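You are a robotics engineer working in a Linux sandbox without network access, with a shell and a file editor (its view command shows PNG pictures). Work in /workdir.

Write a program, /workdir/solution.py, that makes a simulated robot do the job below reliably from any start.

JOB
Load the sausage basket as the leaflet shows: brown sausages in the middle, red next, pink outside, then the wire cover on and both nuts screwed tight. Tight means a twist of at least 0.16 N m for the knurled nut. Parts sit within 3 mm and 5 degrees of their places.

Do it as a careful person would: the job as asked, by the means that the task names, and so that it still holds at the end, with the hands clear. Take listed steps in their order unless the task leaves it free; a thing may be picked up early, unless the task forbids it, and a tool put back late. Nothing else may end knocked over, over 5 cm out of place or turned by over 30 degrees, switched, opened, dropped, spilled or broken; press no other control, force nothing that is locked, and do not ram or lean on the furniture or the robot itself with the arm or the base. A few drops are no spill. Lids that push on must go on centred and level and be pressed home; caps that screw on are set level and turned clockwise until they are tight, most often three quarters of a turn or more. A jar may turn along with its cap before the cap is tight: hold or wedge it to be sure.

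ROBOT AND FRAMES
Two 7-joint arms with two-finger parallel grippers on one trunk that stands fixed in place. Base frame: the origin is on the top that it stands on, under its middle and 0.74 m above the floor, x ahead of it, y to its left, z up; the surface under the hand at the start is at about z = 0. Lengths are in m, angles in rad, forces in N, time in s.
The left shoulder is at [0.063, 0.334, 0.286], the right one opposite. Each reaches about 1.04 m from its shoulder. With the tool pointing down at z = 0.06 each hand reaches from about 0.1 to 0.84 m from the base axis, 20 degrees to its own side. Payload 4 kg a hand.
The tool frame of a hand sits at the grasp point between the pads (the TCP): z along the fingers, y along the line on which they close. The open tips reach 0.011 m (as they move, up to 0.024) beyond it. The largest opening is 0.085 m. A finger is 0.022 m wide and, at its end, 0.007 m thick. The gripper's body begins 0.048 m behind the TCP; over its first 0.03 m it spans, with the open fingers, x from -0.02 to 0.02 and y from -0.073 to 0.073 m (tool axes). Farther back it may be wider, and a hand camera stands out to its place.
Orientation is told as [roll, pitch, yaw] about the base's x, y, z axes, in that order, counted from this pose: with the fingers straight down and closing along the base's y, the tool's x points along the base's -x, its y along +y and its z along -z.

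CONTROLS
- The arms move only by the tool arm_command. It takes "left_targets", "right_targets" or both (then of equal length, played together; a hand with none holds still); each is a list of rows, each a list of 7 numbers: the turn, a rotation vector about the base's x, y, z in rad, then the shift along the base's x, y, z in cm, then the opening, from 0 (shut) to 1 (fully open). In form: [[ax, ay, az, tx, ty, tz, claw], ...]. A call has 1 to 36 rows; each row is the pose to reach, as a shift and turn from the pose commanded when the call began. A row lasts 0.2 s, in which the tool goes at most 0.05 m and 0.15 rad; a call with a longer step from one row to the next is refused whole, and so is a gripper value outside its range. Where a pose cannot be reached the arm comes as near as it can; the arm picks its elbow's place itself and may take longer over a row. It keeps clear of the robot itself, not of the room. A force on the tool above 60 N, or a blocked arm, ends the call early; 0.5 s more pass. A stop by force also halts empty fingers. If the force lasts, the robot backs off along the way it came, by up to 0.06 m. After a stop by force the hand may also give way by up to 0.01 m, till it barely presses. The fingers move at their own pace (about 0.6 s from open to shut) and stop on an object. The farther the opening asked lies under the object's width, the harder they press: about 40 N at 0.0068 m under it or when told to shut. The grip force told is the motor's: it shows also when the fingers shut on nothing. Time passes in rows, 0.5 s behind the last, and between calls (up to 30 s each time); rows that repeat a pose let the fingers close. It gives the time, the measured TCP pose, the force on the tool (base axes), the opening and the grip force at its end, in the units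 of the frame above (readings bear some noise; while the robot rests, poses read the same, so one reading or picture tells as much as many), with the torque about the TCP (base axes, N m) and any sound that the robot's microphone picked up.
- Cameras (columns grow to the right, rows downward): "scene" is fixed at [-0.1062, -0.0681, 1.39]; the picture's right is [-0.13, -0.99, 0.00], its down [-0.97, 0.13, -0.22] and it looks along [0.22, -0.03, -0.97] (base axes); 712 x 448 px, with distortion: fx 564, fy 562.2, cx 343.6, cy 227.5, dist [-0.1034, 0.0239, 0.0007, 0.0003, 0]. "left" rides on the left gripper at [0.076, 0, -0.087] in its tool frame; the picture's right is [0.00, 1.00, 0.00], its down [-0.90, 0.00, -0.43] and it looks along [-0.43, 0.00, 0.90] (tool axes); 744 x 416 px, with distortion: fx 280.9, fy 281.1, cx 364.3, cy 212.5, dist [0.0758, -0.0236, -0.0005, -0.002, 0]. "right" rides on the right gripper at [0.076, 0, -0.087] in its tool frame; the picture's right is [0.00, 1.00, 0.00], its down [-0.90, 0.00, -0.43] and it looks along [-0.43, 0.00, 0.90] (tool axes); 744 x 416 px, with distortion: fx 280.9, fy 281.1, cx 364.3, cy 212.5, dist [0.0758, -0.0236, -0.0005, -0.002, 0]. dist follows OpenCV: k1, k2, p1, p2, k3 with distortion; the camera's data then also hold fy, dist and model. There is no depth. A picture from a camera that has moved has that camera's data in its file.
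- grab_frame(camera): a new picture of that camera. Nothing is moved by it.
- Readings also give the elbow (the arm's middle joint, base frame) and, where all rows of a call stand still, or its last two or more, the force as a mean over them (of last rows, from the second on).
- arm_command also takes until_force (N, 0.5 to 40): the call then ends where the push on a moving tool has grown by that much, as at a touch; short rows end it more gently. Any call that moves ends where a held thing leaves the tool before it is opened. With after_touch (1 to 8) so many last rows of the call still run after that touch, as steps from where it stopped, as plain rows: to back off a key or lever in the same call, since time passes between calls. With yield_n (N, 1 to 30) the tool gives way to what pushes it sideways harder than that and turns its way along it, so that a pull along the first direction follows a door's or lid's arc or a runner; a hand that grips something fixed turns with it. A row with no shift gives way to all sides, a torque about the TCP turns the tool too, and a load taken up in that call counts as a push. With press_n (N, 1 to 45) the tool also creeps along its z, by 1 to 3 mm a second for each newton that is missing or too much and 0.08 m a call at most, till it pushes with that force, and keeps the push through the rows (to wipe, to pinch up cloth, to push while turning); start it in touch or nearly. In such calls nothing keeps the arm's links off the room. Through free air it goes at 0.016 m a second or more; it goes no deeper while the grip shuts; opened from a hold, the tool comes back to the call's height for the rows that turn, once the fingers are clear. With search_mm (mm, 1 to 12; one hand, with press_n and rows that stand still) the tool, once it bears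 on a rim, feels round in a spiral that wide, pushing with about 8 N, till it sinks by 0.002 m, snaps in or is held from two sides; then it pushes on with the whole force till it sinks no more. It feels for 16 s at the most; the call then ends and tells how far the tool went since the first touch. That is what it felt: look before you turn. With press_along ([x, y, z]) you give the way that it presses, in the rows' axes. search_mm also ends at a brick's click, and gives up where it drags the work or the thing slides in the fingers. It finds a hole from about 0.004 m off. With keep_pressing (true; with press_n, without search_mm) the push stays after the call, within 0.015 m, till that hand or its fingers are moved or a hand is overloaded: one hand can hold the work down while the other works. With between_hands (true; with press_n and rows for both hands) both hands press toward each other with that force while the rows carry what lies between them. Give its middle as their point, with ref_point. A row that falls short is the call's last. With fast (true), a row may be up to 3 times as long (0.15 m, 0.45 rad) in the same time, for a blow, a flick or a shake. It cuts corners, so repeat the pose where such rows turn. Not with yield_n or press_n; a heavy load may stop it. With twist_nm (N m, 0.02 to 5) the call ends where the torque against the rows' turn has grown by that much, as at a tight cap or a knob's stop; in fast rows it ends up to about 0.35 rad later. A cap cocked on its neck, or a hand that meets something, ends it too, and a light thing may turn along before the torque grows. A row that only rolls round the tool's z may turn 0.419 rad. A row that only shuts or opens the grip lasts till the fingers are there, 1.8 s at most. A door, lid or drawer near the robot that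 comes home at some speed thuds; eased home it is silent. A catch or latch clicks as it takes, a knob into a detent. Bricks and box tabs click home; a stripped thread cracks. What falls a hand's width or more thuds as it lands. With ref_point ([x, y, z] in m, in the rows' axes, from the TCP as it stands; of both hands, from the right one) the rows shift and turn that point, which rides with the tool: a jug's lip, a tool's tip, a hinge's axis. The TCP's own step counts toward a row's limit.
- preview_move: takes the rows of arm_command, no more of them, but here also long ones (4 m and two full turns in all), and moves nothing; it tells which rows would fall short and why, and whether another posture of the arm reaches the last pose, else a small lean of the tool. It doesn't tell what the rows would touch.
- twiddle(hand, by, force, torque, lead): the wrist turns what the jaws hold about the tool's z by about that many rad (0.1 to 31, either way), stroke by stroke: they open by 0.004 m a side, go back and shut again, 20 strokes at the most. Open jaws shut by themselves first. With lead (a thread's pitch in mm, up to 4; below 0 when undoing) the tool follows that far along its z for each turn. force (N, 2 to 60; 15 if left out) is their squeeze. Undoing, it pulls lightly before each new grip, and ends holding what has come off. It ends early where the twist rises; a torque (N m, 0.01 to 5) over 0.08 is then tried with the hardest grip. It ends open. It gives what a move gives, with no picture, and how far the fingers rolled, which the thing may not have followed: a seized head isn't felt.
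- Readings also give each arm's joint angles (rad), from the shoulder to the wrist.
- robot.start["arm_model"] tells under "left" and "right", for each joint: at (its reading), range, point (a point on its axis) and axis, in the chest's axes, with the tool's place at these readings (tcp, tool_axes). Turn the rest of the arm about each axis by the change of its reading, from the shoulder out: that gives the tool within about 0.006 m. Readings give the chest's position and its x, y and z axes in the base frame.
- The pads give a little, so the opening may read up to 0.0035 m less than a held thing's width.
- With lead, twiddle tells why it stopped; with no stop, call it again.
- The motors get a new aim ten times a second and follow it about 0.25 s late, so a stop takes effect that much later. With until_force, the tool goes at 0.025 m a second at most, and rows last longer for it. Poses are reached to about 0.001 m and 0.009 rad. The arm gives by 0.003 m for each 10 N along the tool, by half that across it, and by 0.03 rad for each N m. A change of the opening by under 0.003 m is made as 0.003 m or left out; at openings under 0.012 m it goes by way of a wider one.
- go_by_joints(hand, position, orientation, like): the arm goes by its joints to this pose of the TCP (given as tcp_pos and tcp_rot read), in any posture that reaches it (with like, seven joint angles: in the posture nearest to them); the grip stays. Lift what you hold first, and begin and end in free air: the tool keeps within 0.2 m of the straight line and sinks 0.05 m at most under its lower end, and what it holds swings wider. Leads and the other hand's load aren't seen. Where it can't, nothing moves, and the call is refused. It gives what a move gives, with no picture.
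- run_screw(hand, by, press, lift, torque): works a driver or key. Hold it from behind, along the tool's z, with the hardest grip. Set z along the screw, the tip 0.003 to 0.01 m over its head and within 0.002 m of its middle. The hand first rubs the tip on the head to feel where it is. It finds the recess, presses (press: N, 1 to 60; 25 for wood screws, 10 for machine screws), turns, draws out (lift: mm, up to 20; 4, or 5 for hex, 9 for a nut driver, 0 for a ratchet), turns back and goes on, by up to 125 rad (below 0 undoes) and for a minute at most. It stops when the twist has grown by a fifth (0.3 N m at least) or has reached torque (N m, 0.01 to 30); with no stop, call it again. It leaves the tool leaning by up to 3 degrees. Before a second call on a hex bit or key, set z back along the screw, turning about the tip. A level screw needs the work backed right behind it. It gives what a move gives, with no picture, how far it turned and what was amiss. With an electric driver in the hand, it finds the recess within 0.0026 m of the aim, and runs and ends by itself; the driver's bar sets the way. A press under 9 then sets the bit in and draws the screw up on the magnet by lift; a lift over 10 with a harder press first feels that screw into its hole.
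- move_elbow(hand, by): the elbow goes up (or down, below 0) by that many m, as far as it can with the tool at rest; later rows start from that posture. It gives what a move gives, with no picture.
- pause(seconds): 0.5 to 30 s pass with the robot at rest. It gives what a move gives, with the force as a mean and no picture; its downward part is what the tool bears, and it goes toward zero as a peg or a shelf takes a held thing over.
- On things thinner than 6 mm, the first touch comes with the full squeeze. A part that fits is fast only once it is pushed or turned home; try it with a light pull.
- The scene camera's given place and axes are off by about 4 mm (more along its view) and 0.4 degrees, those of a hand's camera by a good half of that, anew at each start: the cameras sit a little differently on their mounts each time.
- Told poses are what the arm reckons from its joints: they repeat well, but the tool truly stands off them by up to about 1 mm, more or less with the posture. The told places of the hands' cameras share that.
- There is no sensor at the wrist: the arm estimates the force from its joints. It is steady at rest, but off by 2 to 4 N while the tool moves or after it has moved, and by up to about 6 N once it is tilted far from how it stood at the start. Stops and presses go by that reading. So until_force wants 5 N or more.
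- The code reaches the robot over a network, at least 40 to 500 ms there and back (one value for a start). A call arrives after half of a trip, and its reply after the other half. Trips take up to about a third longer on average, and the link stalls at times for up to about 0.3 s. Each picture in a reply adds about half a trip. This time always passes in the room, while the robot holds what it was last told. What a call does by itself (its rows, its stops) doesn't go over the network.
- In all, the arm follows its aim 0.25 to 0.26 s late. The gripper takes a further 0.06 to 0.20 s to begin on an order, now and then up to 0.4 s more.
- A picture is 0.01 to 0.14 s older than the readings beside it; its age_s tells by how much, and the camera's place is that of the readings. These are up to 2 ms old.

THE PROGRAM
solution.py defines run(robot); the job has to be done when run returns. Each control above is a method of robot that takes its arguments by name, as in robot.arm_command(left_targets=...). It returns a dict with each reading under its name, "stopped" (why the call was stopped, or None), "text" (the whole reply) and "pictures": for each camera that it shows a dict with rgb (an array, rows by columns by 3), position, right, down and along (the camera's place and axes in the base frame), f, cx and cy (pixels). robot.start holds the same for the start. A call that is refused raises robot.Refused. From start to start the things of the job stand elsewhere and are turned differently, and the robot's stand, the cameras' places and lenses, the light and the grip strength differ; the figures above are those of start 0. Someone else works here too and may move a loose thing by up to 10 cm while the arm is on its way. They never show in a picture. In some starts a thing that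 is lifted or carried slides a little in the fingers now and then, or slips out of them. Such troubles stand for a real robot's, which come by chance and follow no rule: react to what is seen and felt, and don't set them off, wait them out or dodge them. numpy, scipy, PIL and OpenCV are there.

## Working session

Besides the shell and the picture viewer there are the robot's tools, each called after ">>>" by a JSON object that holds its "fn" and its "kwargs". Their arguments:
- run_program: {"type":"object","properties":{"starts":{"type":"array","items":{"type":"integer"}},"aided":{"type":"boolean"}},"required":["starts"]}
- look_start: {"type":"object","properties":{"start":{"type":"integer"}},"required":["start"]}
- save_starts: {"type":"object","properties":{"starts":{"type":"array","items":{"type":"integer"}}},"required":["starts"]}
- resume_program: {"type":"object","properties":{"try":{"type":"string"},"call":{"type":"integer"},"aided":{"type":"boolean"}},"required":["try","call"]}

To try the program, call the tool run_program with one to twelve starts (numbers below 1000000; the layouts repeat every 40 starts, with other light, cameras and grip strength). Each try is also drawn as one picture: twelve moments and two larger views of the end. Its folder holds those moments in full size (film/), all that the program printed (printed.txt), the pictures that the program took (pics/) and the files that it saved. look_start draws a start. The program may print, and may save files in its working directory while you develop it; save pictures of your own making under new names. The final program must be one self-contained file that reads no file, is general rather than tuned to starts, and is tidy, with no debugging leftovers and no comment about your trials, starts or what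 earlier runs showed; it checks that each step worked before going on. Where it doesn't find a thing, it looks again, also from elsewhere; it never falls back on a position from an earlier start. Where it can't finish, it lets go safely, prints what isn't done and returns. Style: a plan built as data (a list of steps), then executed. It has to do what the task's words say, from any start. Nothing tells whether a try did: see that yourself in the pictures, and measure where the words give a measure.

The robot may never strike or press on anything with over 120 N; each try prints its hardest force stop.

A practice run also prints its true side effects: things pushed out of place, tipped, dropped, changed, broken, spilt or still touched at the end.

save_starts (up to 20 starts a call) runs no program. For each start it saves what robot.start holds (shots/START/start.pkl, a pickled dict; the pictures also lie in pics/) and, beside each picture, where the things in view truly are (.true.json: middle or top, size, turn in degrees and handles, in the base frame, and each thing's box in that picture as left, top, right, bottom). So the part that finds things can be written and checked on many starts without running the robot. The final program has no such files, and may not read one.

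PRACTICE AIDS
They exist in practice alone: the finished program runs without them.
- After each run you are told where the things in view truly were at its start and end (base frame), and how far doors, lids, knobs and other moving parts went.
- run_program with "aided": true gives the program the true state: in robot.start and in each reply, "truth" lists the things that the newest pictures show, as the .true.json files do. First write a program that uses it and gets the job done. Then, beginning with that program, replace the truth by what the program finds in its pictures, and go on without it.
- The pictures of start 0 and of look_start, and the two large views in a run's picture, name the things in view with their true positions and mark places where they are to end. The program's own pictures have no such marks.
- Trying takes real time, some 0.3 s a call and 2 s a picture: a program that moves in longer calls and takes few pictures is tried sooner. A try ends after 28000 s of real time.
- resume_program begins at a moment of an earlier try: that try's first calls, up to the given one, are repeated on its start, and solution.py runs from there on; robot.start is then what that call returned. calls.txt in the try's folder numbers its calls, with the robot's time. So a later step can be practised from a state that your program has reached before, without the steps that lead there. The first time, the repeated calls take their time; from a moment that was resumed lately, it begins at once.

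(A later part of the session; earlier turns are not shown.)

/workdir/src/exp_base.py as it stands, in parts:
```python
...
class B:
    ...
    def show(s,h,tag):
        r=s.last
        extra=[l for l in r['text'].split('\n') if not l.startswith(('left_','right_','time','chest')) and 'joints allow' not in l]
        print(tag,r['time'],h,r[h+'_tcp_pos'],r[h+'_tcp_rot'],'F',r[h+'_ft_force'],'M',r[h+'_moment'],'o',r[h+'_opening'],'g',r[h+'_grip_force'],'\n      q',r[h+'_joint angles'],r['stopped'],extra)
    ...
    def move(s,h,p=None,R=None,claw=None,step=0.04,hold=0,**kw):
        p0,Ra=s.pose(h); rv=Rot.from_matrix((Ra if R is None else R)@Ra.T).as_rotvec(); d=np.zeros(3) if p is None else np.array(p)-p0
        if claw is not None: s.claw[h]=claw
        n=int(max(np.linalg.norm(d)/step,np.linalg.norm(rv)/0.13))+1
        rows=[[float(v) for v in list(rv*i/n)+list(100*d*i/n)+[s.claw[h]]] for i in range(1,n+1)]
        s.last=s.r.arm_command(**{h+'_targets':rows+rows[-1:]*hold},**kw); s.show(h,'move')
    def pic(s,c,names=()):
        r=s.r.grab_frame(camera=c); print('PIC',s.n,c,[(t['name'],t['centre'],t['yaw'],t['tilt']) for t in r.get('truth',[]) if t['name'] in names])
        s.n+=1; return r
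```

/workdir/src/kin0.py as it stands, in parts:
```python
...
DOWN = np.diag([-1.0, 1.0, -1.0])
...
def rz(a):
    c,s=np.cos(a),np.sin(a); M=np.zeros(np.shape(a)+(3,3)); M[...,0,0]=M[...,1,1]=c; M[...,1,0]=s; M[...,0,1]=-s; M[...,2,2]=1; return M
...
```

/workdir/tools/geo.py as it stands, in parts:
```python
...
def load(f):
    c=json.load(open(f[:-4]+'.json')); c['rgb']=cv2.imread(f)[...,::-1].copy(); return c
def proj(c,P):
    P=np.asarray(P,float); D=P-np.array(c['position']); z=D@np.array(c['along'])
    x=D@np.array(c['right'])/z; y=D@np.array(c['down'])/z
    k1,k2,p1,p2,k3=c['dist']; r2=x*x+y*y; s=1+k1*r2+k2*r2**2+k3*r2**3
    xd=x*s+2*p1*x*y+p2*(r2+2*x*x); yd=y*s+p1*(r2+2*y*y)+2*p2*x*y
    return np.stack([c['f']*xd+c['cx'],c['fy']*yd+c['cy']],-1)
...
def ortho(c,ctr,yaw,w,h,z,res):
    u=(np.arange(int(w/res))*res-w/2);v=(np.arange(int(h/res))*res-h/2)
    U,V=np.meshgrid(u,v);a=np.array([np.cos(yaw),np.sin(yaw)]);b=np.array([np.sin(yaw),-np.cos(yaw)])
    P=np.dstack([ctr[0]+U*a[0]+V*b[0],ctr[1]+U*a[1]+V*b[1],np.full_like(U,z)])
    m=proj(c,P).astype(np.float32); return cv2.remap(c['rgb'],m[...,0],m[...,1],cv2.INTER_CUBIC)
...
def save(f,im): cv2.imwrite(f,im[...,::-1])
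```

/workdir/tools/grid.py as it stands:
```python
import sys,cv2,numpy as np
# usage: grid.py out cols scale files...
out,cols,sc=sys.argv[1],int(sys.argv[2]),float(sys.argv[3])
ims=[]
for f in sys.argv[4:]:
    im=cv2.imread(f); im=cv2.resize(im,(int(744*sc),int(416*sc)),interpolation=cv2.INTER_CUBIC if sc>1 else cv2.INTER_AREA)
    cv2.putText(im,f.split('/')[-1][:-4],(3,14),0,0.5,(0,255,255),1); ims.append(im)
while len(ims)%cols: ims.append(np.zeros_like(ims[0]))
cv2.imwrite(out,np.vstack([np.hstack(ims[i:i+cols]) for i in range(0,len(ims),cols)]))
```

```bash
cd /workdir; head -78 runs/005_start0/printed.txt | cut -c1-260; ls runs/005_start0/pics/*.png | tr '\n' ' ' | sed 's#runs/005_start0/pics/##g'
```

```text
move 1.4 right [0.3601, -0.3597, 0.3296] [0.0, 0.0, 0.0] F [-1.9, -1.8, 0.1] M [0.46, -0.29, 0.02] o 0.0852 g 0.1 
      q [0.168, -0.021, 0.265, 1.808, 0.005, 1.354, -3.044] None []
like [ 0.6865  0.1655 -0.1728  2.3376  0.0474  0.6415  0.4838]
go 8.2 left [0.2289, 0.1404, 0.1401] [0.002, 0.002, 1.759] F [1.2, -1.4, 0.3] M [0.22, 0.1, -0.08] o 0.0852 g 0.0 
      q [0.714, 0.162, -0.138, 2.339, 0.035, 0.642, 0.506] None []
move 9.6 left [0.2291, 0.1402, 0.1402] [0.002, 0.002, 1.759] F [1.1, -1.7, 0.3] M [0.26, 0.08, -0.09] o 0.0428 g 0.2 
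      q [0.714, 0.162, -0.138, 2.339, 0.035, 0.642, 0.506] None []
PIC 0 left []
move 11.4 left [0.2287, 0.1397, 0.0359] [0.0, -0.004, 1.768] F [0.6, -0.5, 0.7] M [0.01, 0.05, 0.12] o 0.0428 g 0.1 
      q [0.792, 0.503, -0.065, 2.468, 0.19, 0.178, 0.337] None []
PIC 1 left []
move 13.3 left [0.2287, 0.1399, 0.0364] [-0.002, -0.002, 1.766] F [0.4, -0.7, -0.4] M [0.17, 0.04, 0.1] o 0.0216 g 9.3 
      q [0.796, 0.501, -0.063, 2.471, 0.19, 0.175, 0.337] None []
PIC 2 left [('beef sausage', [0.228, 0.14, 0.02], 11.0, 0), ('beef sausage', [0.305, -0.39, 0.02], 1.0, 0)]
move 15.1 left [0.2288, 0.1397, 0.1402] [-0.002, 0.003, 1.767] F [0.0, -1.7, -0.5] M [0.24, -0.02, -0.02] o 0.0216 g 9.3 
      q [0.644, 0.166, -0.222, 2.339, 0.061, 0.641, 0.464] None []
PIC 3 left [('beef sausage', [0.228, 0.14, 0.123], 11.0, 0), ('beef sausage', [0.305, -0.39, 0.02], 1.0, 0)]
like [ 1.0876  0.5764 -0.0969  1.7291  0.0709  0.8395 -1.1466]
go 21.2 left [0.2457, -0.0922, 0.1196] [0.0, 0.0, 3.072] F [0.0, -0.1, 1.1] M [-0.02, 0.06, -0.02] o 0.0216 g 9.6 
      q [1.098, 0.576, -0.084, 1.73, 0.061, 0.84, -1.138] None []
PIC 4 left [('beef sausage', [0.246, -0.092, 0.103], 86.0, 0), ('beef sausage', [0.305, -0.39, 0.02], 1.0, 0)]
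move 22.9 left [0.2465, -0.0921, 0.0608] [0.0, 0.0, 3.07] F [0.9, -0.6, 0.1] M [0.11, 0.08, -0.01] o 0.0216 g 9.3 
      q [1.105, 0.679, -0.072, 1.78, 0.072, 0.686, -1.143] None []
PIC 5 left [('beef sausage', [0.246, -0.092, 0.044], 86.0, 0), ('beef sausage', [0.305, -0.39, 0.02], 1.0, 0)]
move 25.2 left [0.2468, -0.0917, 0.0417] [-0.002, 0.0, 3.07] F [-0.4, -0.7, 0.8] M [0.09, -0.09, 0.01] o 0.0216 g 8.8 
      q [1.107, 0.716, -0.066, 1.791, 0.073, 0.639, -1.145] stopped in row 1 (left hand): the force on the tool changed by as much as was asked; the commanded pose now lies on the row's line, as far along as the tool got ["stopped in row 1 (left hand): the for
PIC 6 left [('beef sausage', [0.246, -0.092, 0.026], 86.0, 0), ('beef sausage', [0.305, -0.39, 0.02], 1.0, 0)]
move 27.0 left [0.2468, -0.0918, 0.0417] [0.0, 0.0, 3.07] F [-0.3, -0.8, 0.8] M [0.08, -0.09, 0.01] o 0.0299 g 0.0 
      q [1.107, 0.716, -0.066, 1.792, 0.073, 0.637, -1.145] None []
PIC 7 left [('beef sausage', [0.246, -0.092, 0.026], 86.0, 0), ('beef sausage', [0.305, -0.39, 0.02], 1.0, 0)]
move 28.9 left [0.2464, -0.0915, 0.1406] [0.0, 0.0, 3.07] F [0.8, -1.5, 0.7] M [0.22, 0.06, 0.07] o 0.0299 g 0.0 
      q [1.096, 0.543, -0.08, 1.707, 0.054, 0.894, -1.127] None []
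PIC 8 left [('beef sausage', [0.246, -0.092, 0.026], 86.0, 0), ('beef sausage', [0.305, -0.39, 0.02], 1.0, 0)]
like [ 0.897   0.7992 -0.0413  1.1993  0.0326  1.1437  0.4918]
go 35.0 left [0.4164, -0.1375, 0.1402] [0.002, -0.003, 1.709] F [-0.1, -0.8, 0.9] M [0.07, -0.01, -0.02] o 0.0299 g 0.1 
      q [0.88, 0.805, -0.075, 1.189, 0.058, 1.154, 0.476] None []
move 36.4 left [0.4162, -0.1375, 0.1401] [0.002, -0.003, 1.709] F [-0.3, -0.6, 0.9] M [0.03, -0.05, -0.01] o 0.0432 g 0.0 
      q [0.881, 0.805, -0.075, 1.189, 0.058, 1.154, 0.476] None []
PIC 9 left []
move 38.2 left [0.4162, -0.1366, 0.045] [0.0, 0.0, 1.71] F [0.2, -0.7, 1.0] M [0.21, -0.1, 0.09] o 0.0432 g 0.1 
      q [0.88, 0.922, -0.073, 1.286, 0.073, 0.937, 0.466] None []
PIC 10 left []
move 40.1 left [0.4157, -0.1366, 0.0453] [0.0, 0.0, 1.71] F [0.7, -1.1, 1.3] M [0.11, 0.01, 0.05] o 0.018 g 40.2 
      q [0.88, 0.92, -0.073, 1.29, 0.072, 0.935, 0.466] None []
PIC 11 left [('wire cover', [0.415, -0.137, 0.022], -82.0, 0)]
move 41.9 left [0.4154, -0.1367, 0.1398] [0.002, -0.002, 1.708] F [1.0, -0.7, 0.1] M [0.18, 0.1, 0.05] o 0.018 g 39.7 
      q [0.887, 0.801, -0.063, 1.199, 0.051, 1.147, 0.482] None []
PIC 12 left [('wire cover', [0.416, -0.138, 0.116], -82.0, 0)]
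like [ 1.1062  0.5771 -0.0996  1.6452  0.0681  0.9227  0.4097]
go 44.4 left [0.2451, -0.1112, 0.1402] [0.0, 0.003, 1.501] F [1.5, -1.1, -2.9] M [0.17, 0.25, -0.02] o 0.018 g 40.1 
      q [1.075, 0.579, -0.145, 1.646, 0.098, 0.922, 0.384] None []
PIC 13 left [('wire cover', [0.245, -0.112, 0.116], -94.0, 0)]
move 45.9 left [0.2448, -0.1112, 0.1052] [-0.002, -0.005, 1.503] F [0.4, -0.8, -1.2] M [0.02, 0.1, -0.04] o 0.018 g 39.8 
      q [1.103, 0.634, -0.108, 1.679, 0.091, 0.838, 0.389] None []
move 46.8 left [0.2448, -0.1105, 0.1042] [0.0, 0.003, 1.503] F [0.4, 0.0, -1.1] M [0.02, 0.08, -0.06] o 0.018 g 40.0 
      q [1.096, 0.63, -0.112, 1.689, 0.087, 0.824, 0.393] None []
PIC 14 left [('wire cover', [0.245, -0.111, 0.081], -94.0, 0)]
PIC 15 right []
move 49.8 left [0.2455, -0.1108, 0.0842] [0.0, 0.001, 1.499] F [1.0, -0.4, -1.1] M [-0.02, 0.01, 0.11] o 0.018 g 39.9 
      q [1.098, 0.665, -0.11, 1.705, 0.096, 0.775, 0.389] stopped in row 1 (left hand): the force on the tool changed by as much as was asked; the commanded pose now lies on the row's line, as far along as the tool got ["stopped in row 1 (left hand): the force
PIC 16 left [('wire cover', [0.245, -0.112, 0.061], -94.0, 0)]
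move 51.6 left [0.2455, -0.1109, 0.0843] [0.0, 0.003, 1.499] F [0.1, -0.3, 0.3] M [-0.08, -0.16, 0.01] o 0.0432 g 0.0 
      q [1.098, 0.665, -0.11, 1.705, 0.096, 0.775, 0.389] None []
move 52.9 left [0.2449, -0.1109, 0.1604] [0.001, 0.0, 1.499] F [0.0, -1.7, -0.1] M [0.08, -0.08, 0.01] o 0.0432 g 0.0 
      q [1.084, 0.552, -0.133, 1.616, 0.082, 0.981, 0.398] None []
PIC 17 left [('sausage basket', [0.245, -0.111, 0.026], -94.0, 0), ('wire cover', [0.245, -0.112, 0.061], -94.0, 0)]
like [ 0.5022  0.4566 -0.0875  1.9591  0.0579  0.7282 -0.6241]
go 57.3 left [0.3909, 0.1187, 0.1197] [0.0, -0.002, -3.141] F [-0.4, -1.6, 0.8] M [0.2, -0.17, 0.03] o 0.0432 g 0.0 
      q [0.499, 0.457, -0.087, 1.96, 0.056, 0.728, -0.62] None []
PIC 18 left []
move 59.3 left [0.3906, 0.1176, 0.027] [0.0, -0.002, 3.14] F [-0.5, -0.7, 1.5] M [0.14, -0.14, 0.02] o 0.0432 g 0.1 
      q [0.525, 0.658, -0.058, 2.033, 0.079, 0.456, -0.642] None []
PIC 19 left []
move 61.6 left [0.3908, 0.1175, 0.0274] [0.0, -0.002, 3.142] F [-0.4, -0.9, 1.4] M [0.16, -0.13, 0.01] o 0.0248 g 23.9 
      q [0.525, 0.656, -0.058, 2.033, 0.079, 0.454, -0.642] None []
PIC 20 left [('knurled nut', [0.391, 0.117, 0.008], 122.0, 0), ('knurled nut', [0.418, -0.34, 0.008], -72.0, 0)]
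move 63.6 left [0.3914, 0.1174, 0.1407] [0.002, 0.004, 3.14] F [-0.3, -0.8, 0.0] M [0.0, 0.04, -0.04] o 0.0248 g 23.5 
      q [0.503, 0.417, -0.086, 1.936, 0.049, 0.787, -0.613] None []
000_left.png 000_right.png 000_scene.png 005_left.png 007_left.png 010_left.png 012_left.png 015_left.png 017_left.png 019_left.png 022_left.png 024_left.png 028_left.png 030_left.png 033_left.png 035_left.png 037_left.png 041_left.png 042_right.png 044_left.png 048_left.png 051_left.png 053_left.png 055_left.png 058_left.png 061_left.png 064_left.png 067_left.png 
```

```bash
cd /workdir; P=runs/005_start0/pics; python3 tools/grid.py tmp/b.png 2 1 $P/005_left.png $P/010_left.png $P/015_left.png $P/019_left.png $P/028_left.png $P/041_left.png $P/048_left.png $P/061_left.png $P/064_left.png $P/067_left.png
```

```text
(no output)
```

View /workdir/tmp/b.png

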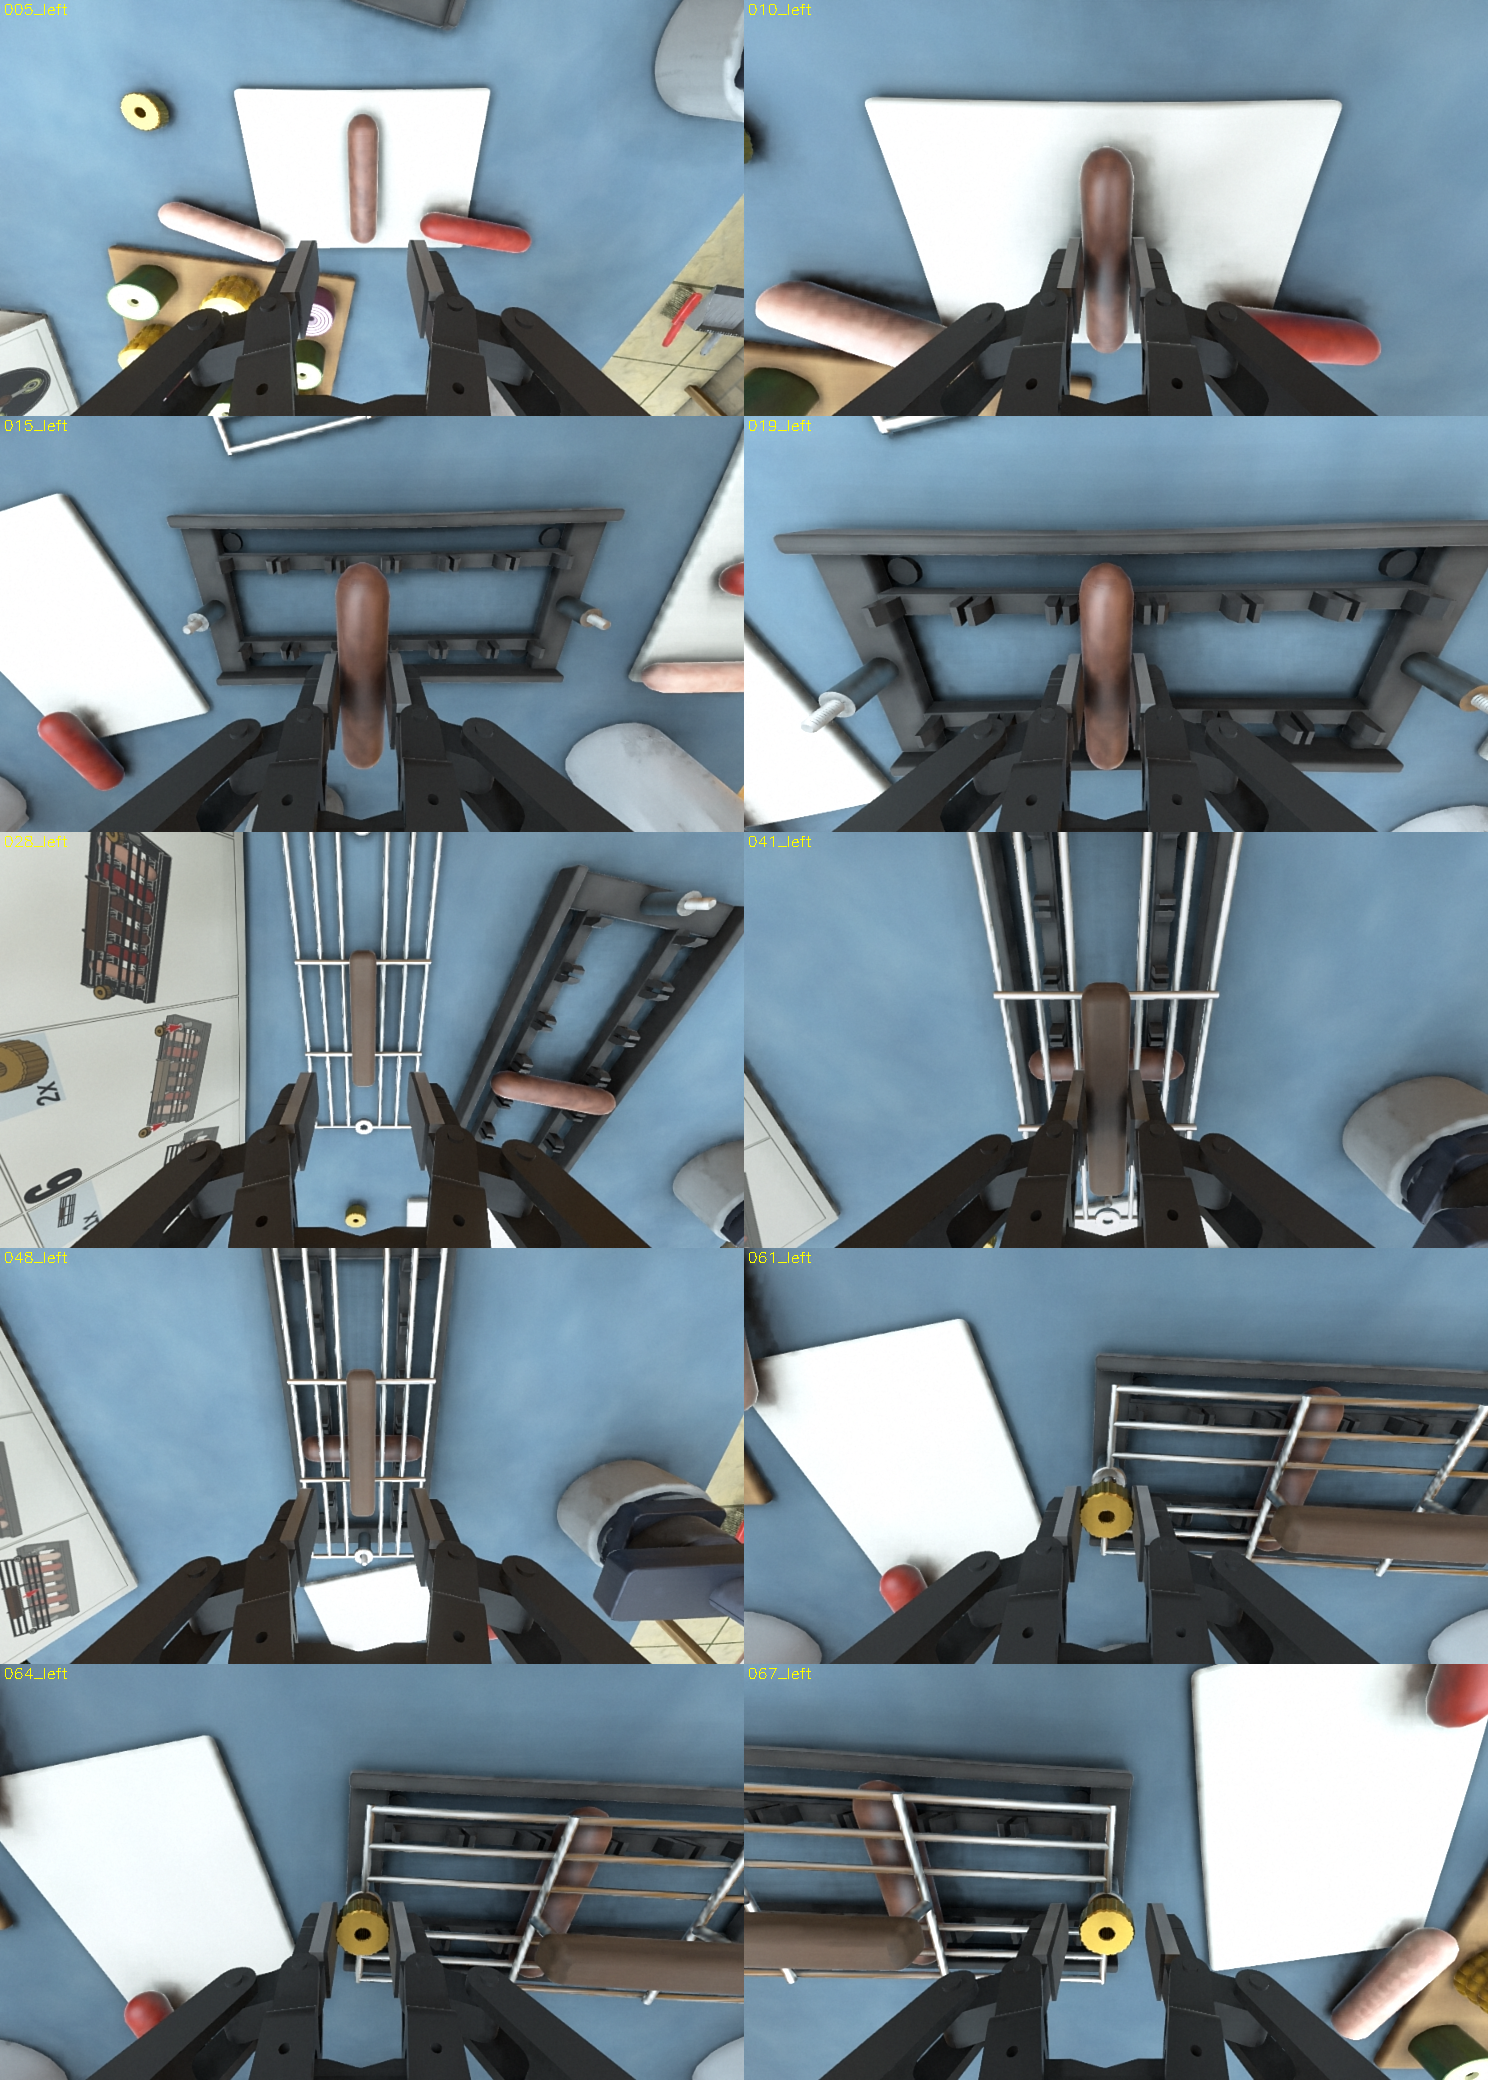

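```bash
cd /workdir; cat > src/exp2.py <<'E'
def run(robot):
    b=B(robot); D=np.radians; h='left'
    for i in range(4):
        b.last=robot.twiddle(hand=h,by=12.6,force=15,torque=0.25,lead=1.0); b.show(h,'tw'); b.pic(h,['knurled nut','sausage basket','wire cover'])
        if 'twist' in b.last['text'] or b.last['stopped']: break
    print(b.last['text']); print({k:v for k,v in b.last.items() if k not in('text','pictures')})
E
cat src/kin0.py src/exp_base.py src/exp2.py > solution.py
```

```text
(no output)
```

>>> {"fn": "resume_program", "kwargs": {"try": "runs/005_start0", "call": 54, "aided": true}}

```text
start 0: the program ran to its end; ended at 252 s after 6 calls; force stops 0; side effects: none; picture: runs/006_start0/film.png
truly, at the start (base frame, m): sausage basket middle [0.245, -0.111, 0.026], turned -94.0 degrees; pork sausage middle [0.338, 0.205, 0.016], turned 81.0 degrees; chorizo sausage middle [0.125, 0.166, 0.019], turned 85.0 degrees; beef sausage middle [0.229, 0.14, 0.02], turned 11.0 degrees; beef sausage middle [0.305, -0.39, 0.02], turned 1.0 degrees; chorizo sausage middle [0.245, -0.386, 0.02], turned -4.0 degrees; pork sausage middle [0.169, -0.361, 0.02], turned 177.0 degrees; wire cover middle [0.416, -0.137, 0.022], turned -82.0 degrees; knurled nut middle [0.391, 0.118, 0.008], turned 122.0 degrees; knurled nut middle [0.418, -0.34, 0.008], turned -72.0 degrees; leaflet middle [0.607, -0.143, 0.133], turned -93.0 degrees; meat board middle [0.245, -0.386, 0.004], turned -94.0 degrees
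truly, at the end (base frame, m): sausage basket middle [0.245, -0.111, 0.026], turned -94.0 degrees; pork sausage middle [0.338, 0.205, 0.016], turned 81.0 degrees; chorizo sausage middle [0.125, 0.166, 0.019], turned 85.0 degrees; beef sausage middle [0.246, -0.092, 0.026], turned 86.0 degrees; beef sausage middle [0.305, -0.39, 0.02], turned 1.0 degrees; chorizo sausage middle [0.245, -0.386, 0.02], turned -4.0 degrees; pork sausage middle [0.169, -0.361, 0.02], turned 177.0 degrees; wire cover middle [0.245, -0.112, 0.061], turned -94.0 degrees; knurled nut middle [0.253, 0.015, 0.051], turned 112.0 degrees; knurled nut middle [0.418, -0.34, 0.008], turned -72.0 degrees; meat board middle [0.229, 0.14, 0.004], turned -79.0 degrees; onion slice middle [0.254, 0.278, 0.02], turned -10.0 degrees; corn wheel middle [0.33, 0.278, 0.023], turned 110.0 degrees; courgette slice middle [0.406, 0.278, 0.022], turned -130.0 degrees; courgette slice middle [0.254, 0.353, 0.022], turned -50.0 degrees; meat board middle [0.245, -0.386, 0.004], turned -94.0 degrees
position': [-0.0002, -0.0001, 0.2858], 'chest axes': [[1.0, 0.0, 0.0], [0.0, 1.0, 0.0], [0.0, 0.0, 1.0]], 'fingers rolled': 6.458, 'strokes': 5, 'truth': [{'name': 'sausage basket', 'centre': [0.245, -0.111, 0.026], 'size': [0.274, 0.126, 0.052], 'yaw': -94.0, 'tilt': 0, 'foot_top_z': [0.0, 0.052]}, {'name': 'pork sausage', 'centre': [0.338, 0.205, 0.016], 'size': [0.023, 0.106, 0.023], 'yaw': 81.0, 'tilt': 7, 'foot_top_z': [-0.002, 0.034]}, {'name': 'chorizo sausage', 'centre': [0.125, 0.166, 0.019], 'size': [0.023, 0.106, 0.023], 'yaw': 85.0, 'tilt': 11, 'foot_top_z': [-0.003, 0.04]}, {'name': 'beef sausage', 'centre': [0.246, -0.092, 0.026], 'size': [0.023, 0.106, 0.023], 'yaw': 86.0, 'tilt': 0, 'foot_top_z': [0.014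, 0.037]}, {'name': 'beef sausage', 'centre': [0.305, -0.39, 0.02], 'size': [0.023, 0.106, 0.023], 'yaw': 1.0, 'tilt': 0, 'foot_top_z': [0.008, 0.031]}, {'name': 'chorizo sausage', 'centre': [0.245, -0.386, 0.02], 'size': [0.023, 0.106, 0.023], 'yaw': -4.0, 'tilt': 0, 'foot_top_z': [0.008, 0.031]}, {'name': 'pork sausage', 'centre': [0.169, -0.361, 0.02], 'size': [0.023, 0.106, 0.023], 'yaw': 177.0, 'tilt': 0, 'foot_top_z': [0.008, 0.031]}, {'name': 'wire cover', 'centre': [0.245, -0.112, 0.061], 'size': [0.273, 0.104, 0.043], 'yaw': -94.0, 'tilt': 0, 'foot_top_z': [0.039, 0.082], 'handles': [[0.245, -0.112, 0.074]]}, {'name': 'knurled nut', 'centre': [0.253, 0.015, 0.051], 'size': [0.025, 0.025, 0.016], 'yaw': 112.0, 'tilt': 0, 'foot_top_z': [0.043, 0.059]}, {'name': 'knurled nut', 'centre': [0.418, -0.34, 0.008], 'size': [0.025, 0.025, 0.016], 'yaw': -72.0, 'tilt': 0, 'foot_top_z': [0.0, 0.016]}, {'name': 'meat board', 'centre': [0.229, 0.14, 0.004], 'size': [0.135, 0.185, 0.008], 'yaw': -79.0, 'tilt': 0, 'foot_top_z': [0.0, 0.008]}, {'name': 'onion slice', 'centre': [0.254, 0.278, 0.02], 'size': [0.044, 0.042, 0.024], 'yaw': -10.0, 'tilt': 0, 'foot_top_z': [0.008, 0.032]}, {'name': 'corn wheel', 'centre': [0.33, 0.278, 0.023], 'size': [0.045, 0.043, 0.03], 'yaw': 110.0, 'tilt': 0, 'foot_top_z': [0.008, 0.038]}, {'name': 'courgette slice', 'centre': [0.406, 0.278, 0.022], 'size': [0.042, 0.04, 0.027], 'yaw': -130.0, 'tilt': 0, 'foot_top_z': [0.008, 0.035]}, {'name': 'meat board', 'centre': [0.245, -0.386, 0.004], 'size': [0.135, 0.185, 0.008], 'yaw': -94.0, 'tilt': 0, 'foot_top_z': [0.0, 0.008]}, {'name': 'vegetable board', 'centre': [0.33, 0.353, 0.004], 'size': [0.215, 0.225, 0.008], 'yaw': -90.0, 'tilt': 0, 'foot_top_z': [0.0, 0.008]}]}
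```

```bash
cd /workdir; head -9 runs/006_start0/printed.txt | cut -c1-420
```

```text
tw 151.3 left [0.2528, 0.0158, 0.0715] [-0.002, -0.009, -0.052] F [0.6, -1.2, 0.6] M [0.1, -0.03, -0.11] o 0.0372 g 0.0 
      q [0.447, 0.691, -0.834, 2.073, 0.805, 0.728, 1.388] None ['fingers rolled: 12.601', 'strokes: 6']
PIC 0 left [('sausage basket', [0.245, -0.111, 0.026], -94.0, 0), ('wire cover', [0.245, -0.112, 0.061], -94.0, 0), ('knurled nut', [0.253, 0.015, 0.054], 127.0, 0), ('knurled nut', [0.418, -0.34, 0.008], -72.0, 0)]
tw 210.4 left [0.2537, 0.0162, 0.0683] [-0.012, -0.019, -0.09] F [0.8, -1.0, 0.4] M [0.0, 0.13, -0.06] o 0.0367 g 0.0 
      q [0.45, 0.689, -0.82, 2.091, 0.829, 0.698, 1.405] None ['fingers rolled: 12.601', 'strokes: 6']
PIC 1 left [('sausage basket', [0.245, -0.111, 0.026], -94.0, 0), ('wire cover', [0.245, -0.112, 0.061], -94.0, 0), ('knurled nut', [0.253, 0.015, 0.052], 128.0, 0), ('knurled nut', [0.418, -0.34, 0.008], -72.0, 0)]
tw 251.4 left [0.2542, 0.0161, 0.0671] [-0.016, -0.014, 0.663] F [0.2, -0.1, 1.1] M [0.09, 0.0, 0.05] o 0.036 g 0.1 
      q [0.586, 0.62, -0.616, 2.089, 0.654, 0.616, 0.815] the twist at the wrist rose to the torque asked for ['fingers rolled: 6.458', 'strokes: 5', 'stopped: the twist at the wrist rose to the torque asked for']
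PIC 2 left [('sausage basket', [0.245, -0.111, 0.026], -94.0, 0), ('wire cover', [0.245, -0.112, 0.061], -94.0, 0), ('knurled nut', [0.253, 0.015, 0.051], 112.0, 0), ('knurled nut', [0.418, -0.34, 0.008], -72.0, 0)]
```

```bash
cd /workdir; tail -7 runs/006_start0/calls.txt; cat > src/exp2.py <<'E'
def run(robot):
    b=B(robot); D=np.radians; h='left'
    def nut():
        r=robot.grab_frame(camera=h)
        return [(t['name'][:7],t['centre'],t['yaw']) for t in r['truth'] if t['name'] in('knurled nut','sausage basket') and t['centre'][2]>0.02]
    def turn(a,n=1,**kw):
        rows=[[0,0,a*(i+1)/n,0,0,0,b.claw[h]] for i in range(n)]
        b.last=robot.arm_command(left_targets=rows+rows[-1:]*2,**kw); r=b.last
        print('turn',a,r[h+'_tcp_rot'],r[h+'_ft_force'],r[h+'_moment'],r[h+'_opening'],r[h+'_grip_force'],r['stopped'],[l for l in r['text'].split('\n') if 'sound' in l or 'hear' in l],nut())
    b.move(h,[0.2535,0.0155,0.070],rz(1.5)@DOWN)
    b.move(h,claw=0.019/0.085)
    turn(0)
    for i in range(5): turn(0.06)
    for i in range(14): turn(-0.06)
    b.move(h,claw=0)
    for i in range(8): turn(-0.06)
E
cat src/kin0.py src/exp_base.py src/exp2.py > solution.py
```

```text
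54 92.4 s twiddle
55 151.3 s twiddle
56 151.6 s grab_frame
57 210.4 s twiddle
58 210.7 s grab_frame
59 251.4 s twiddle
60 251.7 s grab_frame
```

>>> {"fn": "resume_program", "kwargs": {"try": "runs/006_start0", "call": 59, "aided": true}}

```text
start 0: the program ran to its end; ended at 310 s after 59 calls; force stops 0; side effects: sb nut0 is still touched; picture: runs/007_start0/film.png
truly, at the start (base frame, m): sausage basket middle [0.245, -0.111, 0.026], turned -94.0 degrees; pork sausage middle [0.338, 0.205, 0.016], turned 81.0 degrees; chorizo sausage middle [0.125, 0.166, 0.019], turned 85.0 degrees; beef sausage middle [0.229, 0.14, 0.02], turned 11.0 degrees; beef sausage middle [0.305, -0.39, 0.02], turned 1.0 degrees; chorizo sausage middle [0.245, -0.386, 0.02], turned -4.0 degrees; pork sausage middle [0.169, -0.361, 0.02], turned 177.0 degrees; wire cover middle [0.416, -0.137, 0.022], turned -82.0 degrees; knurled nut middle [0.391, 0.118, 0.008], turned 122.0 degrees; knurled nut middle [0.418, -0.34, 0.008], turned -72.0 degrees; leaflet middle [0.607, -0.143, 0.133], turned -93.0 degrees; meat board middle [0.245, -0.386, 0.004], turned -94.0 degrees
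truly, at the end (base frame, m): sausage basket middle [0.245, -0.111, 0.026], turned -94.0 degrees; pork sausage middle [0.338, 0.205, 0.016], turned 81.0 degrees; chorizo sausage middle [0.125, 0.166, 0.019], turned 85.0 degrees; beef sausage middle [0.246, -0.091, 0.026], turned 86.0 degrees; beef sausage middle [0.305, -0.39, 0.02], turned 1.0 degrees; chorizo sausage middle [0.245, -0.386, 0.02], turned -4.0 degrees; pork sausage middle [0.169, -0.361, 0.02], turned 177.0 degrees; wire cover middle [0.245, -0.111, 0.061], turned -94.0 degrees; knurled nut middle [0.253, 0.016, 0.052], turned 105.0 degrees; knurled nut middle [0.418, -0.34, 0.008], turned -72.0 degrees; meat board middle [0.229, 0.14, 0.004], turned -79.0 degrees; onion slice middle [0.254, 0.278, 0.02], turned -10.0 degrees; corn wheel middle [0.33, 0.278, 0.023], turned 110.0 degrees; courgette slice middle [0.406, 0.278, 0.022], turned -130.0 degrees; courgette slice middle [0.254, 0.353, 0.022], turned -50.0 degrees; meat board middle [0.245, -0.386, 0.004], turned -94.0 degrees
-0.002, 1.204] [-0.7, -3.9, 0.4] [0.07, -0.11, 0.13] 0.0245 21.0 None [] [('sausage', [0.245, -0.111, 0.026], -94.0), ('knurled', [0.253, 0.015, 0.051], 111.0)]
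turn -0.06 [-0.011, 0.005, 1.145] [0.2, -5.0, 1.3] [0.01, 0.05, 0.14] 0.024 20.8 None [] [('sausage', [0.245, -0.111, 0.026], -94.0), ('knurled', [0.253, 0.015, 0.051], 111.0)]
turn -0.06 [-0.01, 0.002, 1.086] [1.1, -1.7, 0.7] [-0.04, -0.04, 0.1] 0.0245 21.5 None [] [('sausage', [0.245, -0.111, 0.026], -94.0), ('knurled', [0.253, 0.016, 0.051], 110.0)]
turn -0.06 [-0.01, 0.001, 1.031] [3.4, -1.5, -0.4] [-0.24, -0.01, 0.45] 0.0245 21.7 None [] [('sausage', [0.245, -0.111, 0.026], -94.0), ('knurled', [0.253, 0.016, 0.051], 108.0)]
turn -0.06 [-0.007, 0.0, 0.963] [-0.8, -0.5, -0.6] [-0.09, -0.11, 0.11] 0.0248 22.5 None [] [('sausage', [0.245, -0.111, 0.026], -94.0), ('knurled', [0.253, 0.016, 0.051], 108.0)]
move 294.4 left [0.2531, 0.0155, 0.0688] [-0.007, 0.0, 0.963] F [-1.3, -0.3, -1.2] M [-0.26, -0.18, -0.01] o 0.0248 g 38.9 
      q [0.621, 0.6, -0.555, 2.08, 0.56, 0.602, 0.609] None []
turn -0.06 [-0.005, 0.002, 0.911] [1.4, -2.4, -1.8] [0.02, -0.03, 0.22] 0.0248 38.1 None [] [('sausage', [0.245, -0.111, 0.026], -94.0), ('knurled', [0.254, 0.016, 0.051], 106.0)]
turn -0.06 [-0.005, 0.002, 0.846] [2.8, -2.6, -3.8] [0.18, 0.21, 0.24] 0.0248 39.4 None [] [('sausage', [0.245, -0.111, 0.026], -94.0), ('knurled', [0.253, 0.016, 0.052], 106.0)]
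turn -0.06 [-0.002, 0.004, 0.784] [2.0, 0.1, -3.7] [-0.11, -0.05, 0.26] 0.0248 39.0 None [] [('sausage', [0.245, -0.111, 0.026], -94.0), ('knurled', [0.253, 0.016, 0.052], 106.0)]
turn -0.06 [-0.002, 0.004, 0.726] [1.6, -2.0, -2.9] [0.02, -0.04, 0.06] 0.0248 39.3 None [] [('sausage', [0.245, -0.111, 0.026], -94.0), ('knurled', [0.253, 0.016, 0.052], 106.0)]
turn -0.06 [-0.003, 0.002, 0.665] [-0.5, -0.7, -2.4] [-0.11, -0.14, 0.23] 0.0248 38.6 None [] [('sausage', [0.245, -0.111, 0.026], -94.0), ('knurled', [0.253, 0.016, 0.052], 106.0)]
turn -0.06 [0.0, 0.002, 0.606] [1.4, -1.6, -2.6] [0.08, 0.02, -0.07] 0.0245 37.7 None [] [('sausage', [0.245, -0.111, 0.026], -94.0), ('knurled', [0.253, 0.016, 0.052], 105.0)]
turn -0.06 [-0.004, 0.003, 0.546] [1.5, -0.4, -2.8] [-0.04, 0.02, 0.22] 0.024 37.2 None [] [('sausage', [0.244, -0.111, 0.026], -94.0), ('knurled', [0.253, 0.016, 0.052], 106.0)]
turn -0.06 [-0.003, -0.005, 0.49] [3.3, -0.2, -1.4] [-0.02, 0.38, 0.36] 0.0245 37.5 None [] [('sausage', [0.245, -0.111, 0.026], -94.0), ('knurled', [0.253, 0.016, 0.052], 105.0)]
```

```bash
cd /workdir; head -22 runs/007_start0/printed.txt | cut -c1-220 | sed "s/('sausage', //; s/('knurled', //"
```

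```text
move 253.6 left [0.2532, 0.0154, 0.0698] [-0.005, -0.002, 1.501] F [-0.6, -0.7, 0.4] M [0.11, -0.22, -0.02] o 0.036 g 0.0 
      q [0.723, 0.567, -0.41, 2.077, 0.415, 0.574, 0.213] None []
move 255.5 left [0.2536, 0.0154, 0.0698] [-0.005, -0.004, 1.499] F [0.4, -0.4, 1.8] M [0.2, -0.05, 0.08] o 0.0248 g 23.3 
      q [0.723, 0.567, -0.408, 2.077, 0.417, 0.574, 0.213] None []
turn 0 [-0.005, -0.004, 1.499] [0.0, -0.6, 1.3] [0.11, -0.14, 0.02] 0.0248 23.3 None [] [[0.245, -0.111, 0.026], -94.0), [0.253, 0.015, 0.051], 112.0)]
turn 0.06 [-0.006, -0.002, 1.557] [0.6, -3.1, -0.7] [0.1, 0.07, -0.11] 0.0248 23.2 None [] [[0.245, -0.111, 0.026], -94.0), [0.253, 0.015, 0.051], 112.0)]
turn 0.06 [-0.002, -0.002, 1.614] [0.2, -1.8, 0.2] [0.09, 0.07, -0.03] 0.0245 22.2 None [] [[0.245, -0.111, 0.026], -94.0), [0.253, 0.015, 0.051], 112.0)]
turn 0.06 [-0.005, 0.0, 1.677] [-0.3, -0.5, -0.1] [-0.07, -0.06, -0.2] 0.0245 21.4 None [] [[0.245, -0.111, 0.026], -94.0), [0.253, 0.015, 0.051], 113.0)]
turn 0.06 [-0.003, -0.001, 1.733] [0.4, 2.2, 0.6] [0.01, -0.1, -0.13] 0.024 21.2 None [] [[0.245, -0.111, 0.026], -94.0), [0.253, 0.015, 0.051], 113.0)]
turn 0.06 [-0.005, -0.003, 1.794] [-0.1, -0.1, 1.4] [-0.03, 0.07, -0.06] 0.024 21.4 None [] [[0.245, -0.111, 0.026], -94.0), [0.253, 0.015, 0.051], 117.0)]
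turn -0.06 [-0.005, -0.004, 1.749] [1.4, -1.5, 0.9] [-0.01, 0.05, 0.11] 0.024 21.5 None [] [[0.245, -0.111, 0.026], -94.0), [0.253, 0.015, 0.051], 116.0)]
turn -0.06 [-0.005, -0.004, 1.691] [1.4, -3.0, 1.0] [0.27, 0.17, 0.3] 0.0245 21.3 None [] [[0.245, -0.111, 0.026], -94.0), [0.253, 0.015, 0.051], 114.0)]
turn -0.06 [-0.005, -0.002, 1.628] [-0.6, -1.7, 0.2] [-0.03, -0.05, 0.28] 0.0245 21.7 None [] [[0.245, -0.111, 0.026], -94.0), [0.253, 0.015, 0.051], 112.0)]
turn -0.06 [-0.005, -0.001, 1.564] [0.6, -2.6, 1.0] [0.17, 0.15, 0.08] 0.0248 22.4 None [] [[0.245, -0.111, 0.026], -94.0), [0.253, 0.015, 0.051], 111.0)]
turn -0.06 [-0.007, 0.002, 1.505] [-0.1, -4.4, 0.1] [0.21, -0.05, 0.07] 0.0248 23.0 None [] [[0.245, -0.111, 0.026], -94.0), [0.253, 0.015, 0.051], 111.0)]
turn -0.06 [-0.007, 0.002, 1.442] [0.8, 0.1, 1.7] [0.1, 0.09, 0.15] 0.0248 23.1 None [] [[0.245, -0.111, 0.026], -94.0), [0.253, 0.015, 0.051], 111.0)]
turn -0.06 [-0.007, 0.002, 1.383] [-0.1, -2.1, 1.9] [0.22, -0.02, 0.07] 0.0248 23.0 None [] [[0.245, -0.111, 0.026], -94.0), [0.253, 0.015, 0.051], 111.0)]
turn -0.06 [-0.007, 0.002, 1.326] [0.1, -1.7, 1.3] [0.15, -0.14, 0.09] 0.0248 23.5 None [] [[0.245, -0.111, 0.026], -94.0), [0.253, 0.015, 0.051], 111.0)]
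turn -0.06 [-0.007, 0.004, 1.263] [-0.6, -3.0, 0.8] [0.16, 0.01, 0.11] 0.0245 21.8 None [] [[0.245, -0.111, 0.026], -94.0), [0.253, 0.015, 0.051], 111.0)]
turn -0.06 [-0.007, -0.002, 1.204] [-0.7, -3.9, 0.4] [0.07, -0.11, 0.13] 0.0245 21.0 None [] [[0.245, -0.111, 0.026], -94.0), [0.253, 0.015, 0.051], 111.0)]
turn -0.06 [-0.011, 0.005, 1.145] [0.2, -5.0, 1.3] [0.01, 0.05, 0.14] 0.024 20.8 None [] [[0.245, -0.111, 0.026], -94.0), [0.253, 0.015, 0.051], 111.0)]
turn -0.06 [-0.01, 0.002, 1.086] [1.1, -1.7, 0.7] [-0.04, -0.04, 0.1] 0.0245 21.5 None [] [[0.245, -0.111, 0.026], -94.0), [0.253, 0.016, 0.051], 110.0)]
```

```bash
cd /workdir; cat > src/exp2.py <<'E'
def run(robot):
    b=B(robot); D=np.radians; h='left'
    def nut():
        r=robot.grab_frame(camera=h)
        return [(t['centre'],t['yaw']) for t in r['truth'] if t['name'] in('knurled nut','sausage basket') and t['centre'][2]>0.02]
    b.move(h,[0.2535,0.0155,0.070],rz(1.5)@DOWN)
    for by,tq in ((5.0,0.3),(2,0.06),(1,0.12),(1,0.16),(1,0.2),(1,0.25),(1,0.3),(1,0.4),(1,0.5),(1,0.7),(1,1.0),(1,2.0)):
        b.last=r=robot.twiddle(hand=h,by=by,force=15,torque=tq,lead=1.0)
        print(tq,r['time'],r[h+'_tcp_pos'],r['fingers rolled'],r['strokes'],r['stopped'],[l for l in r['text'].split('\n') if 'sound' in l or 'hear' in l],nut())
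E
cat src/kin0.py src/exp_base.py src/exp2.py > solution.py
```

```text
(no output)
```

>>> {"fn": "resume_program", "kwargs": {"try": "runs/006_start0", "call": 57, "aided": true}}

```text
start 0: the program ran to its end; ended at 398 s after 25 calls; force stops 0; side effects: none; picture: runs/008_start0/film.png
truly, at the start (base frame, m): sausage basket middle [0.245, -0.111, 0.026], turned -94.0 degrees; pork sausage middle [0.338, 0.205, 0.016], turned 81.0 degrees; chorizo sausage middle [0.125, 0.166, 0.019], turned 85.0 degrees; beef sausage middle [0.229, 0.14, 0.02], turned 11.0 degrees; beef sausage middle [0.305, -0.39, 0.02], turned 1.0 degrees; chorizo sausage middle [0.245, -0.386, 0.02], turned -4.0 degrees; pork sausage middle [0.169, -0.361, 0.02], turned 177.0 degrees; wire cover middle [0.416, -0.137, 0.022], turned -82.0 degrees; knurled nut middle [0.391, 0.118, 0.008], turned 122.0 degrees; knurled nut middle [0.418, -0.34, 0.008], turned -72.0 degrees; leaflet middle [0.607, -0.143, 0.133], turned -93.0 degrees; meat board middle [0.245, -0.386, 0.004], turned -94.0 degrees
truly, at the end (base frame, m): sausage basket middle [0.245, -0.111, 0.026], turned -94.0 degrees; pork sausage middle [0.338, 0.205, 0.016], turned 81.0 degrees; chorizo sausage middle [0.125, 0.166, 0.019], turned 85.0 degrees; beef sausage middle [0.246, -0.092, 0.026], turned 86.0 degrees; beef sausage middle [0.305, -0.39, 0.02], turned 1.0 degrees; chorizo sausage middle [0.245, -0.386, 0.02], turned -4.0 degrees; pork sausage middle [0.169, -0.361, 0.02], turned 177.0 degrees; wire cover middle [0.245, -0.111, 0.061], turned -94.0 degrees; knurled nut middle [0.253, 0.016, 0.051], turned 101.0 degrees; knurled nut middle [0.418, -0.34, 0.008],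 turned -72.0 degrees; meat board middle [0.229, 0.14, 0.004], turned -79.0 degrees; onion slice middle [0.254, 0.278, 0.02], turned -10.0 degrees; corn wheel middle [0.33, 0.278, 0.023], turned 110.0 degrees; courgette slice middle [0.406, 0.278, 0.022], turned -130.0 degrees; courgette slice middle [0.254, 0.353, 0.022], turned -50.0 degrees; meat board middle [0.245, -0.386, 0.004], turned -94.0 degrees
move 213.8 left [0.2532, 0.0157, 0.0697] [0.0, 0.002, 1.508] F [-1.1, 0.0, 1.2] M [-0.09, -0.15, -0.03] o 0.0367 g 0.0 
      q [0.714, 0.567, -0.414, 2.079, 0.408, 0.571, 0.216] None []
0.3 235.1 [0.2535, 0.0159, 0.069] 4.992 3 None [] [([0.245, -0.111, 0.026], -94.0), ([0.253, 0.015, 0.051], -158.0)]
0.06 256.4 [0.2533, 0.0161, 0.0684] 1.134 3 the twist at the wrist rose to the torque asked for [] [([0.245, -0.111, 0.026], -94.0), ([0.253, 0.016, 0.051], 131.0)]
0.12 268.8 [0.2532, 0.0161, 0.0681] 0.175 2 the twist at the wrist rose to the torque asked for [] [([0.245, -0.111, 0.026], -94.0), ([0.253, 0.016, 0.051], 121.0)]
0.16 281.0 [0.2532, 0.0161, 0.0679] 0.017 2 the twist at the wrist rose to the torque asked for [] [([0.245, -0.111, 0.026], -94.0), ([0.253, 0.016, 0.051], 118.0)]
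0.2 293.4 [0.253, 0.016, 0.0676] 0.017 2 the twist at the wrist rose to the torque asked for [] [([0.245, -0.111, 0.026], -94.0), ([0.253, 0.016, 0.051], 109.0)]
0.25 305.6 [0.2533, 0.0156, 0.0675] 0.035 2 the twist at the wrist rose to the torque asked for [] [([0.245, -0.111, 0.026], -94.0), ([0.253, 0.016, 0.051], 105.0)]
0.3 317.8 [0.2536, 0.0155, 0.0672] 0.017 2 the twist at the wrist rose to the torque asked for [] [([0.245, -0.111, 0.026], -94.0), ([0.253, 0.016, 0.051], 104.0)]
0.4 331.7 [0.2535, 0.0158, 0.0673] 0.995 2 None [] [([0.245, -0.111, 0.026], -94.0), ([0.253, 0.016, 0.051], 103.0)]
0.5 353.1 [0.2535, 0.0157, 0.0668] 0.995 3 None [] [([0.245, -0.111, 0.026], -94.0), ([0.253, 0.016, 0.051], 102.0)]
0.7 367.6 [0.2541, 0.0152, 0.0672] 0.995 2 None [] [([0.245, -0.111, 0.026], -94.0), ([0.253, 0.016, 0.051], 102.0)]
1.0 382.8 [0.2545, 0.0155, 0.0675] 0.995 2 None [] [([0.245, -0.111, 0.026], -94.0), ([0.253, 0.016, 0.051], 101.0)]
2.0 397.0 [0.2542, 0.016, 0.0677] 0.995 2 None [] [([0.245, -0.111, 0.026], -94.0), ([0.253, 0.016, 0.051], 101.0)]
```

```bash
cd /workdir; cat > tools/col.py <<'E'
import sys,pickle; sys.path.insert(0,'/workdir/tools')
from geo import *
def table(rgb):
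    f=rgb[::4,::4].reshape(-1,3).astype(float)+4
    m=(f[:,2]>1.15*f[:,0])&(f[:,1]>1.07*f[:,0])&(f[:,1]>50)
    return np.median(f[m],0) if m.sum()>100 else None
rows=[];tabs=[];patches={}
for s in range(40):
  for cam in ('scene','left','right'):
    c=load(f'/workdir/shots/{s}/pics/000_{cam}.png'); T=json.load(open(f'/workdir/shots/{s}/pics/000_{cam}.true.json'))['things']
    t0=table(c['rgb'])
    if t0 is None: continue
    tabs.append(t0)
    for t in T:
        k=t['name'].split()[0]
        if k not in('beef','chorizo','pork','knurled'): continue
        u=proj(c,t['centre']); 
        if not(10<u[0]<c['rgb'].shape[1]-10 and 10<u[1]<c['rgb'].shape[0]-10): continue
        im=ortho(c,t['centre'],np.radians(t['yaw']+90),0.14 if k!='knurled' else 0.06,0.06,t['centre'][2],0.0015)
        patches.setdefault(k,[]).append((np.clip((im+4.)/t0*[100,135,160],0,255).astype(np.uint8),im))
tabs=np.array(tabs); print(np.percentile(tabs,[0,5,50,95,100],axis=0)); print(np.percentile(tabs[:,[0,2]]/tabs[:,1:2],[0,5,50,95,100],axis=0))
out=[]
for k,v in patches.items():
    n=20 if k!='knurled' else 46
    v=v[::max(1,len(v)//(3*n))][:3*n] if k!='knurled' else v[:2*n]
    for j in (1,0):
      for i in range(0,len(v)-n+1,n):
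        r=np.hstack([p[j] for p in v[i:i+n]]); out.append(np.pad(r,((0,0),(0,1860-r.shape[1]),(0,0))))
save('/workdir/tmp/a.png',np.vstack(out))
E
python3 tools/col.py
```

```text
[[ 76.    95.   104.  ]
 [ 83.   106.9  118.9 ]
 [103.   131.   144.  ]
 [131.05 166.05 183.05]
 [151.   192.   213.  ]]
[[0.69503546 1.00735294]
 [0.74095418 1.03712561]
 [0.78703951 1.10628883]
 [0.84077157 1.16828714]
 [0.8880597  1.18965517]]
```

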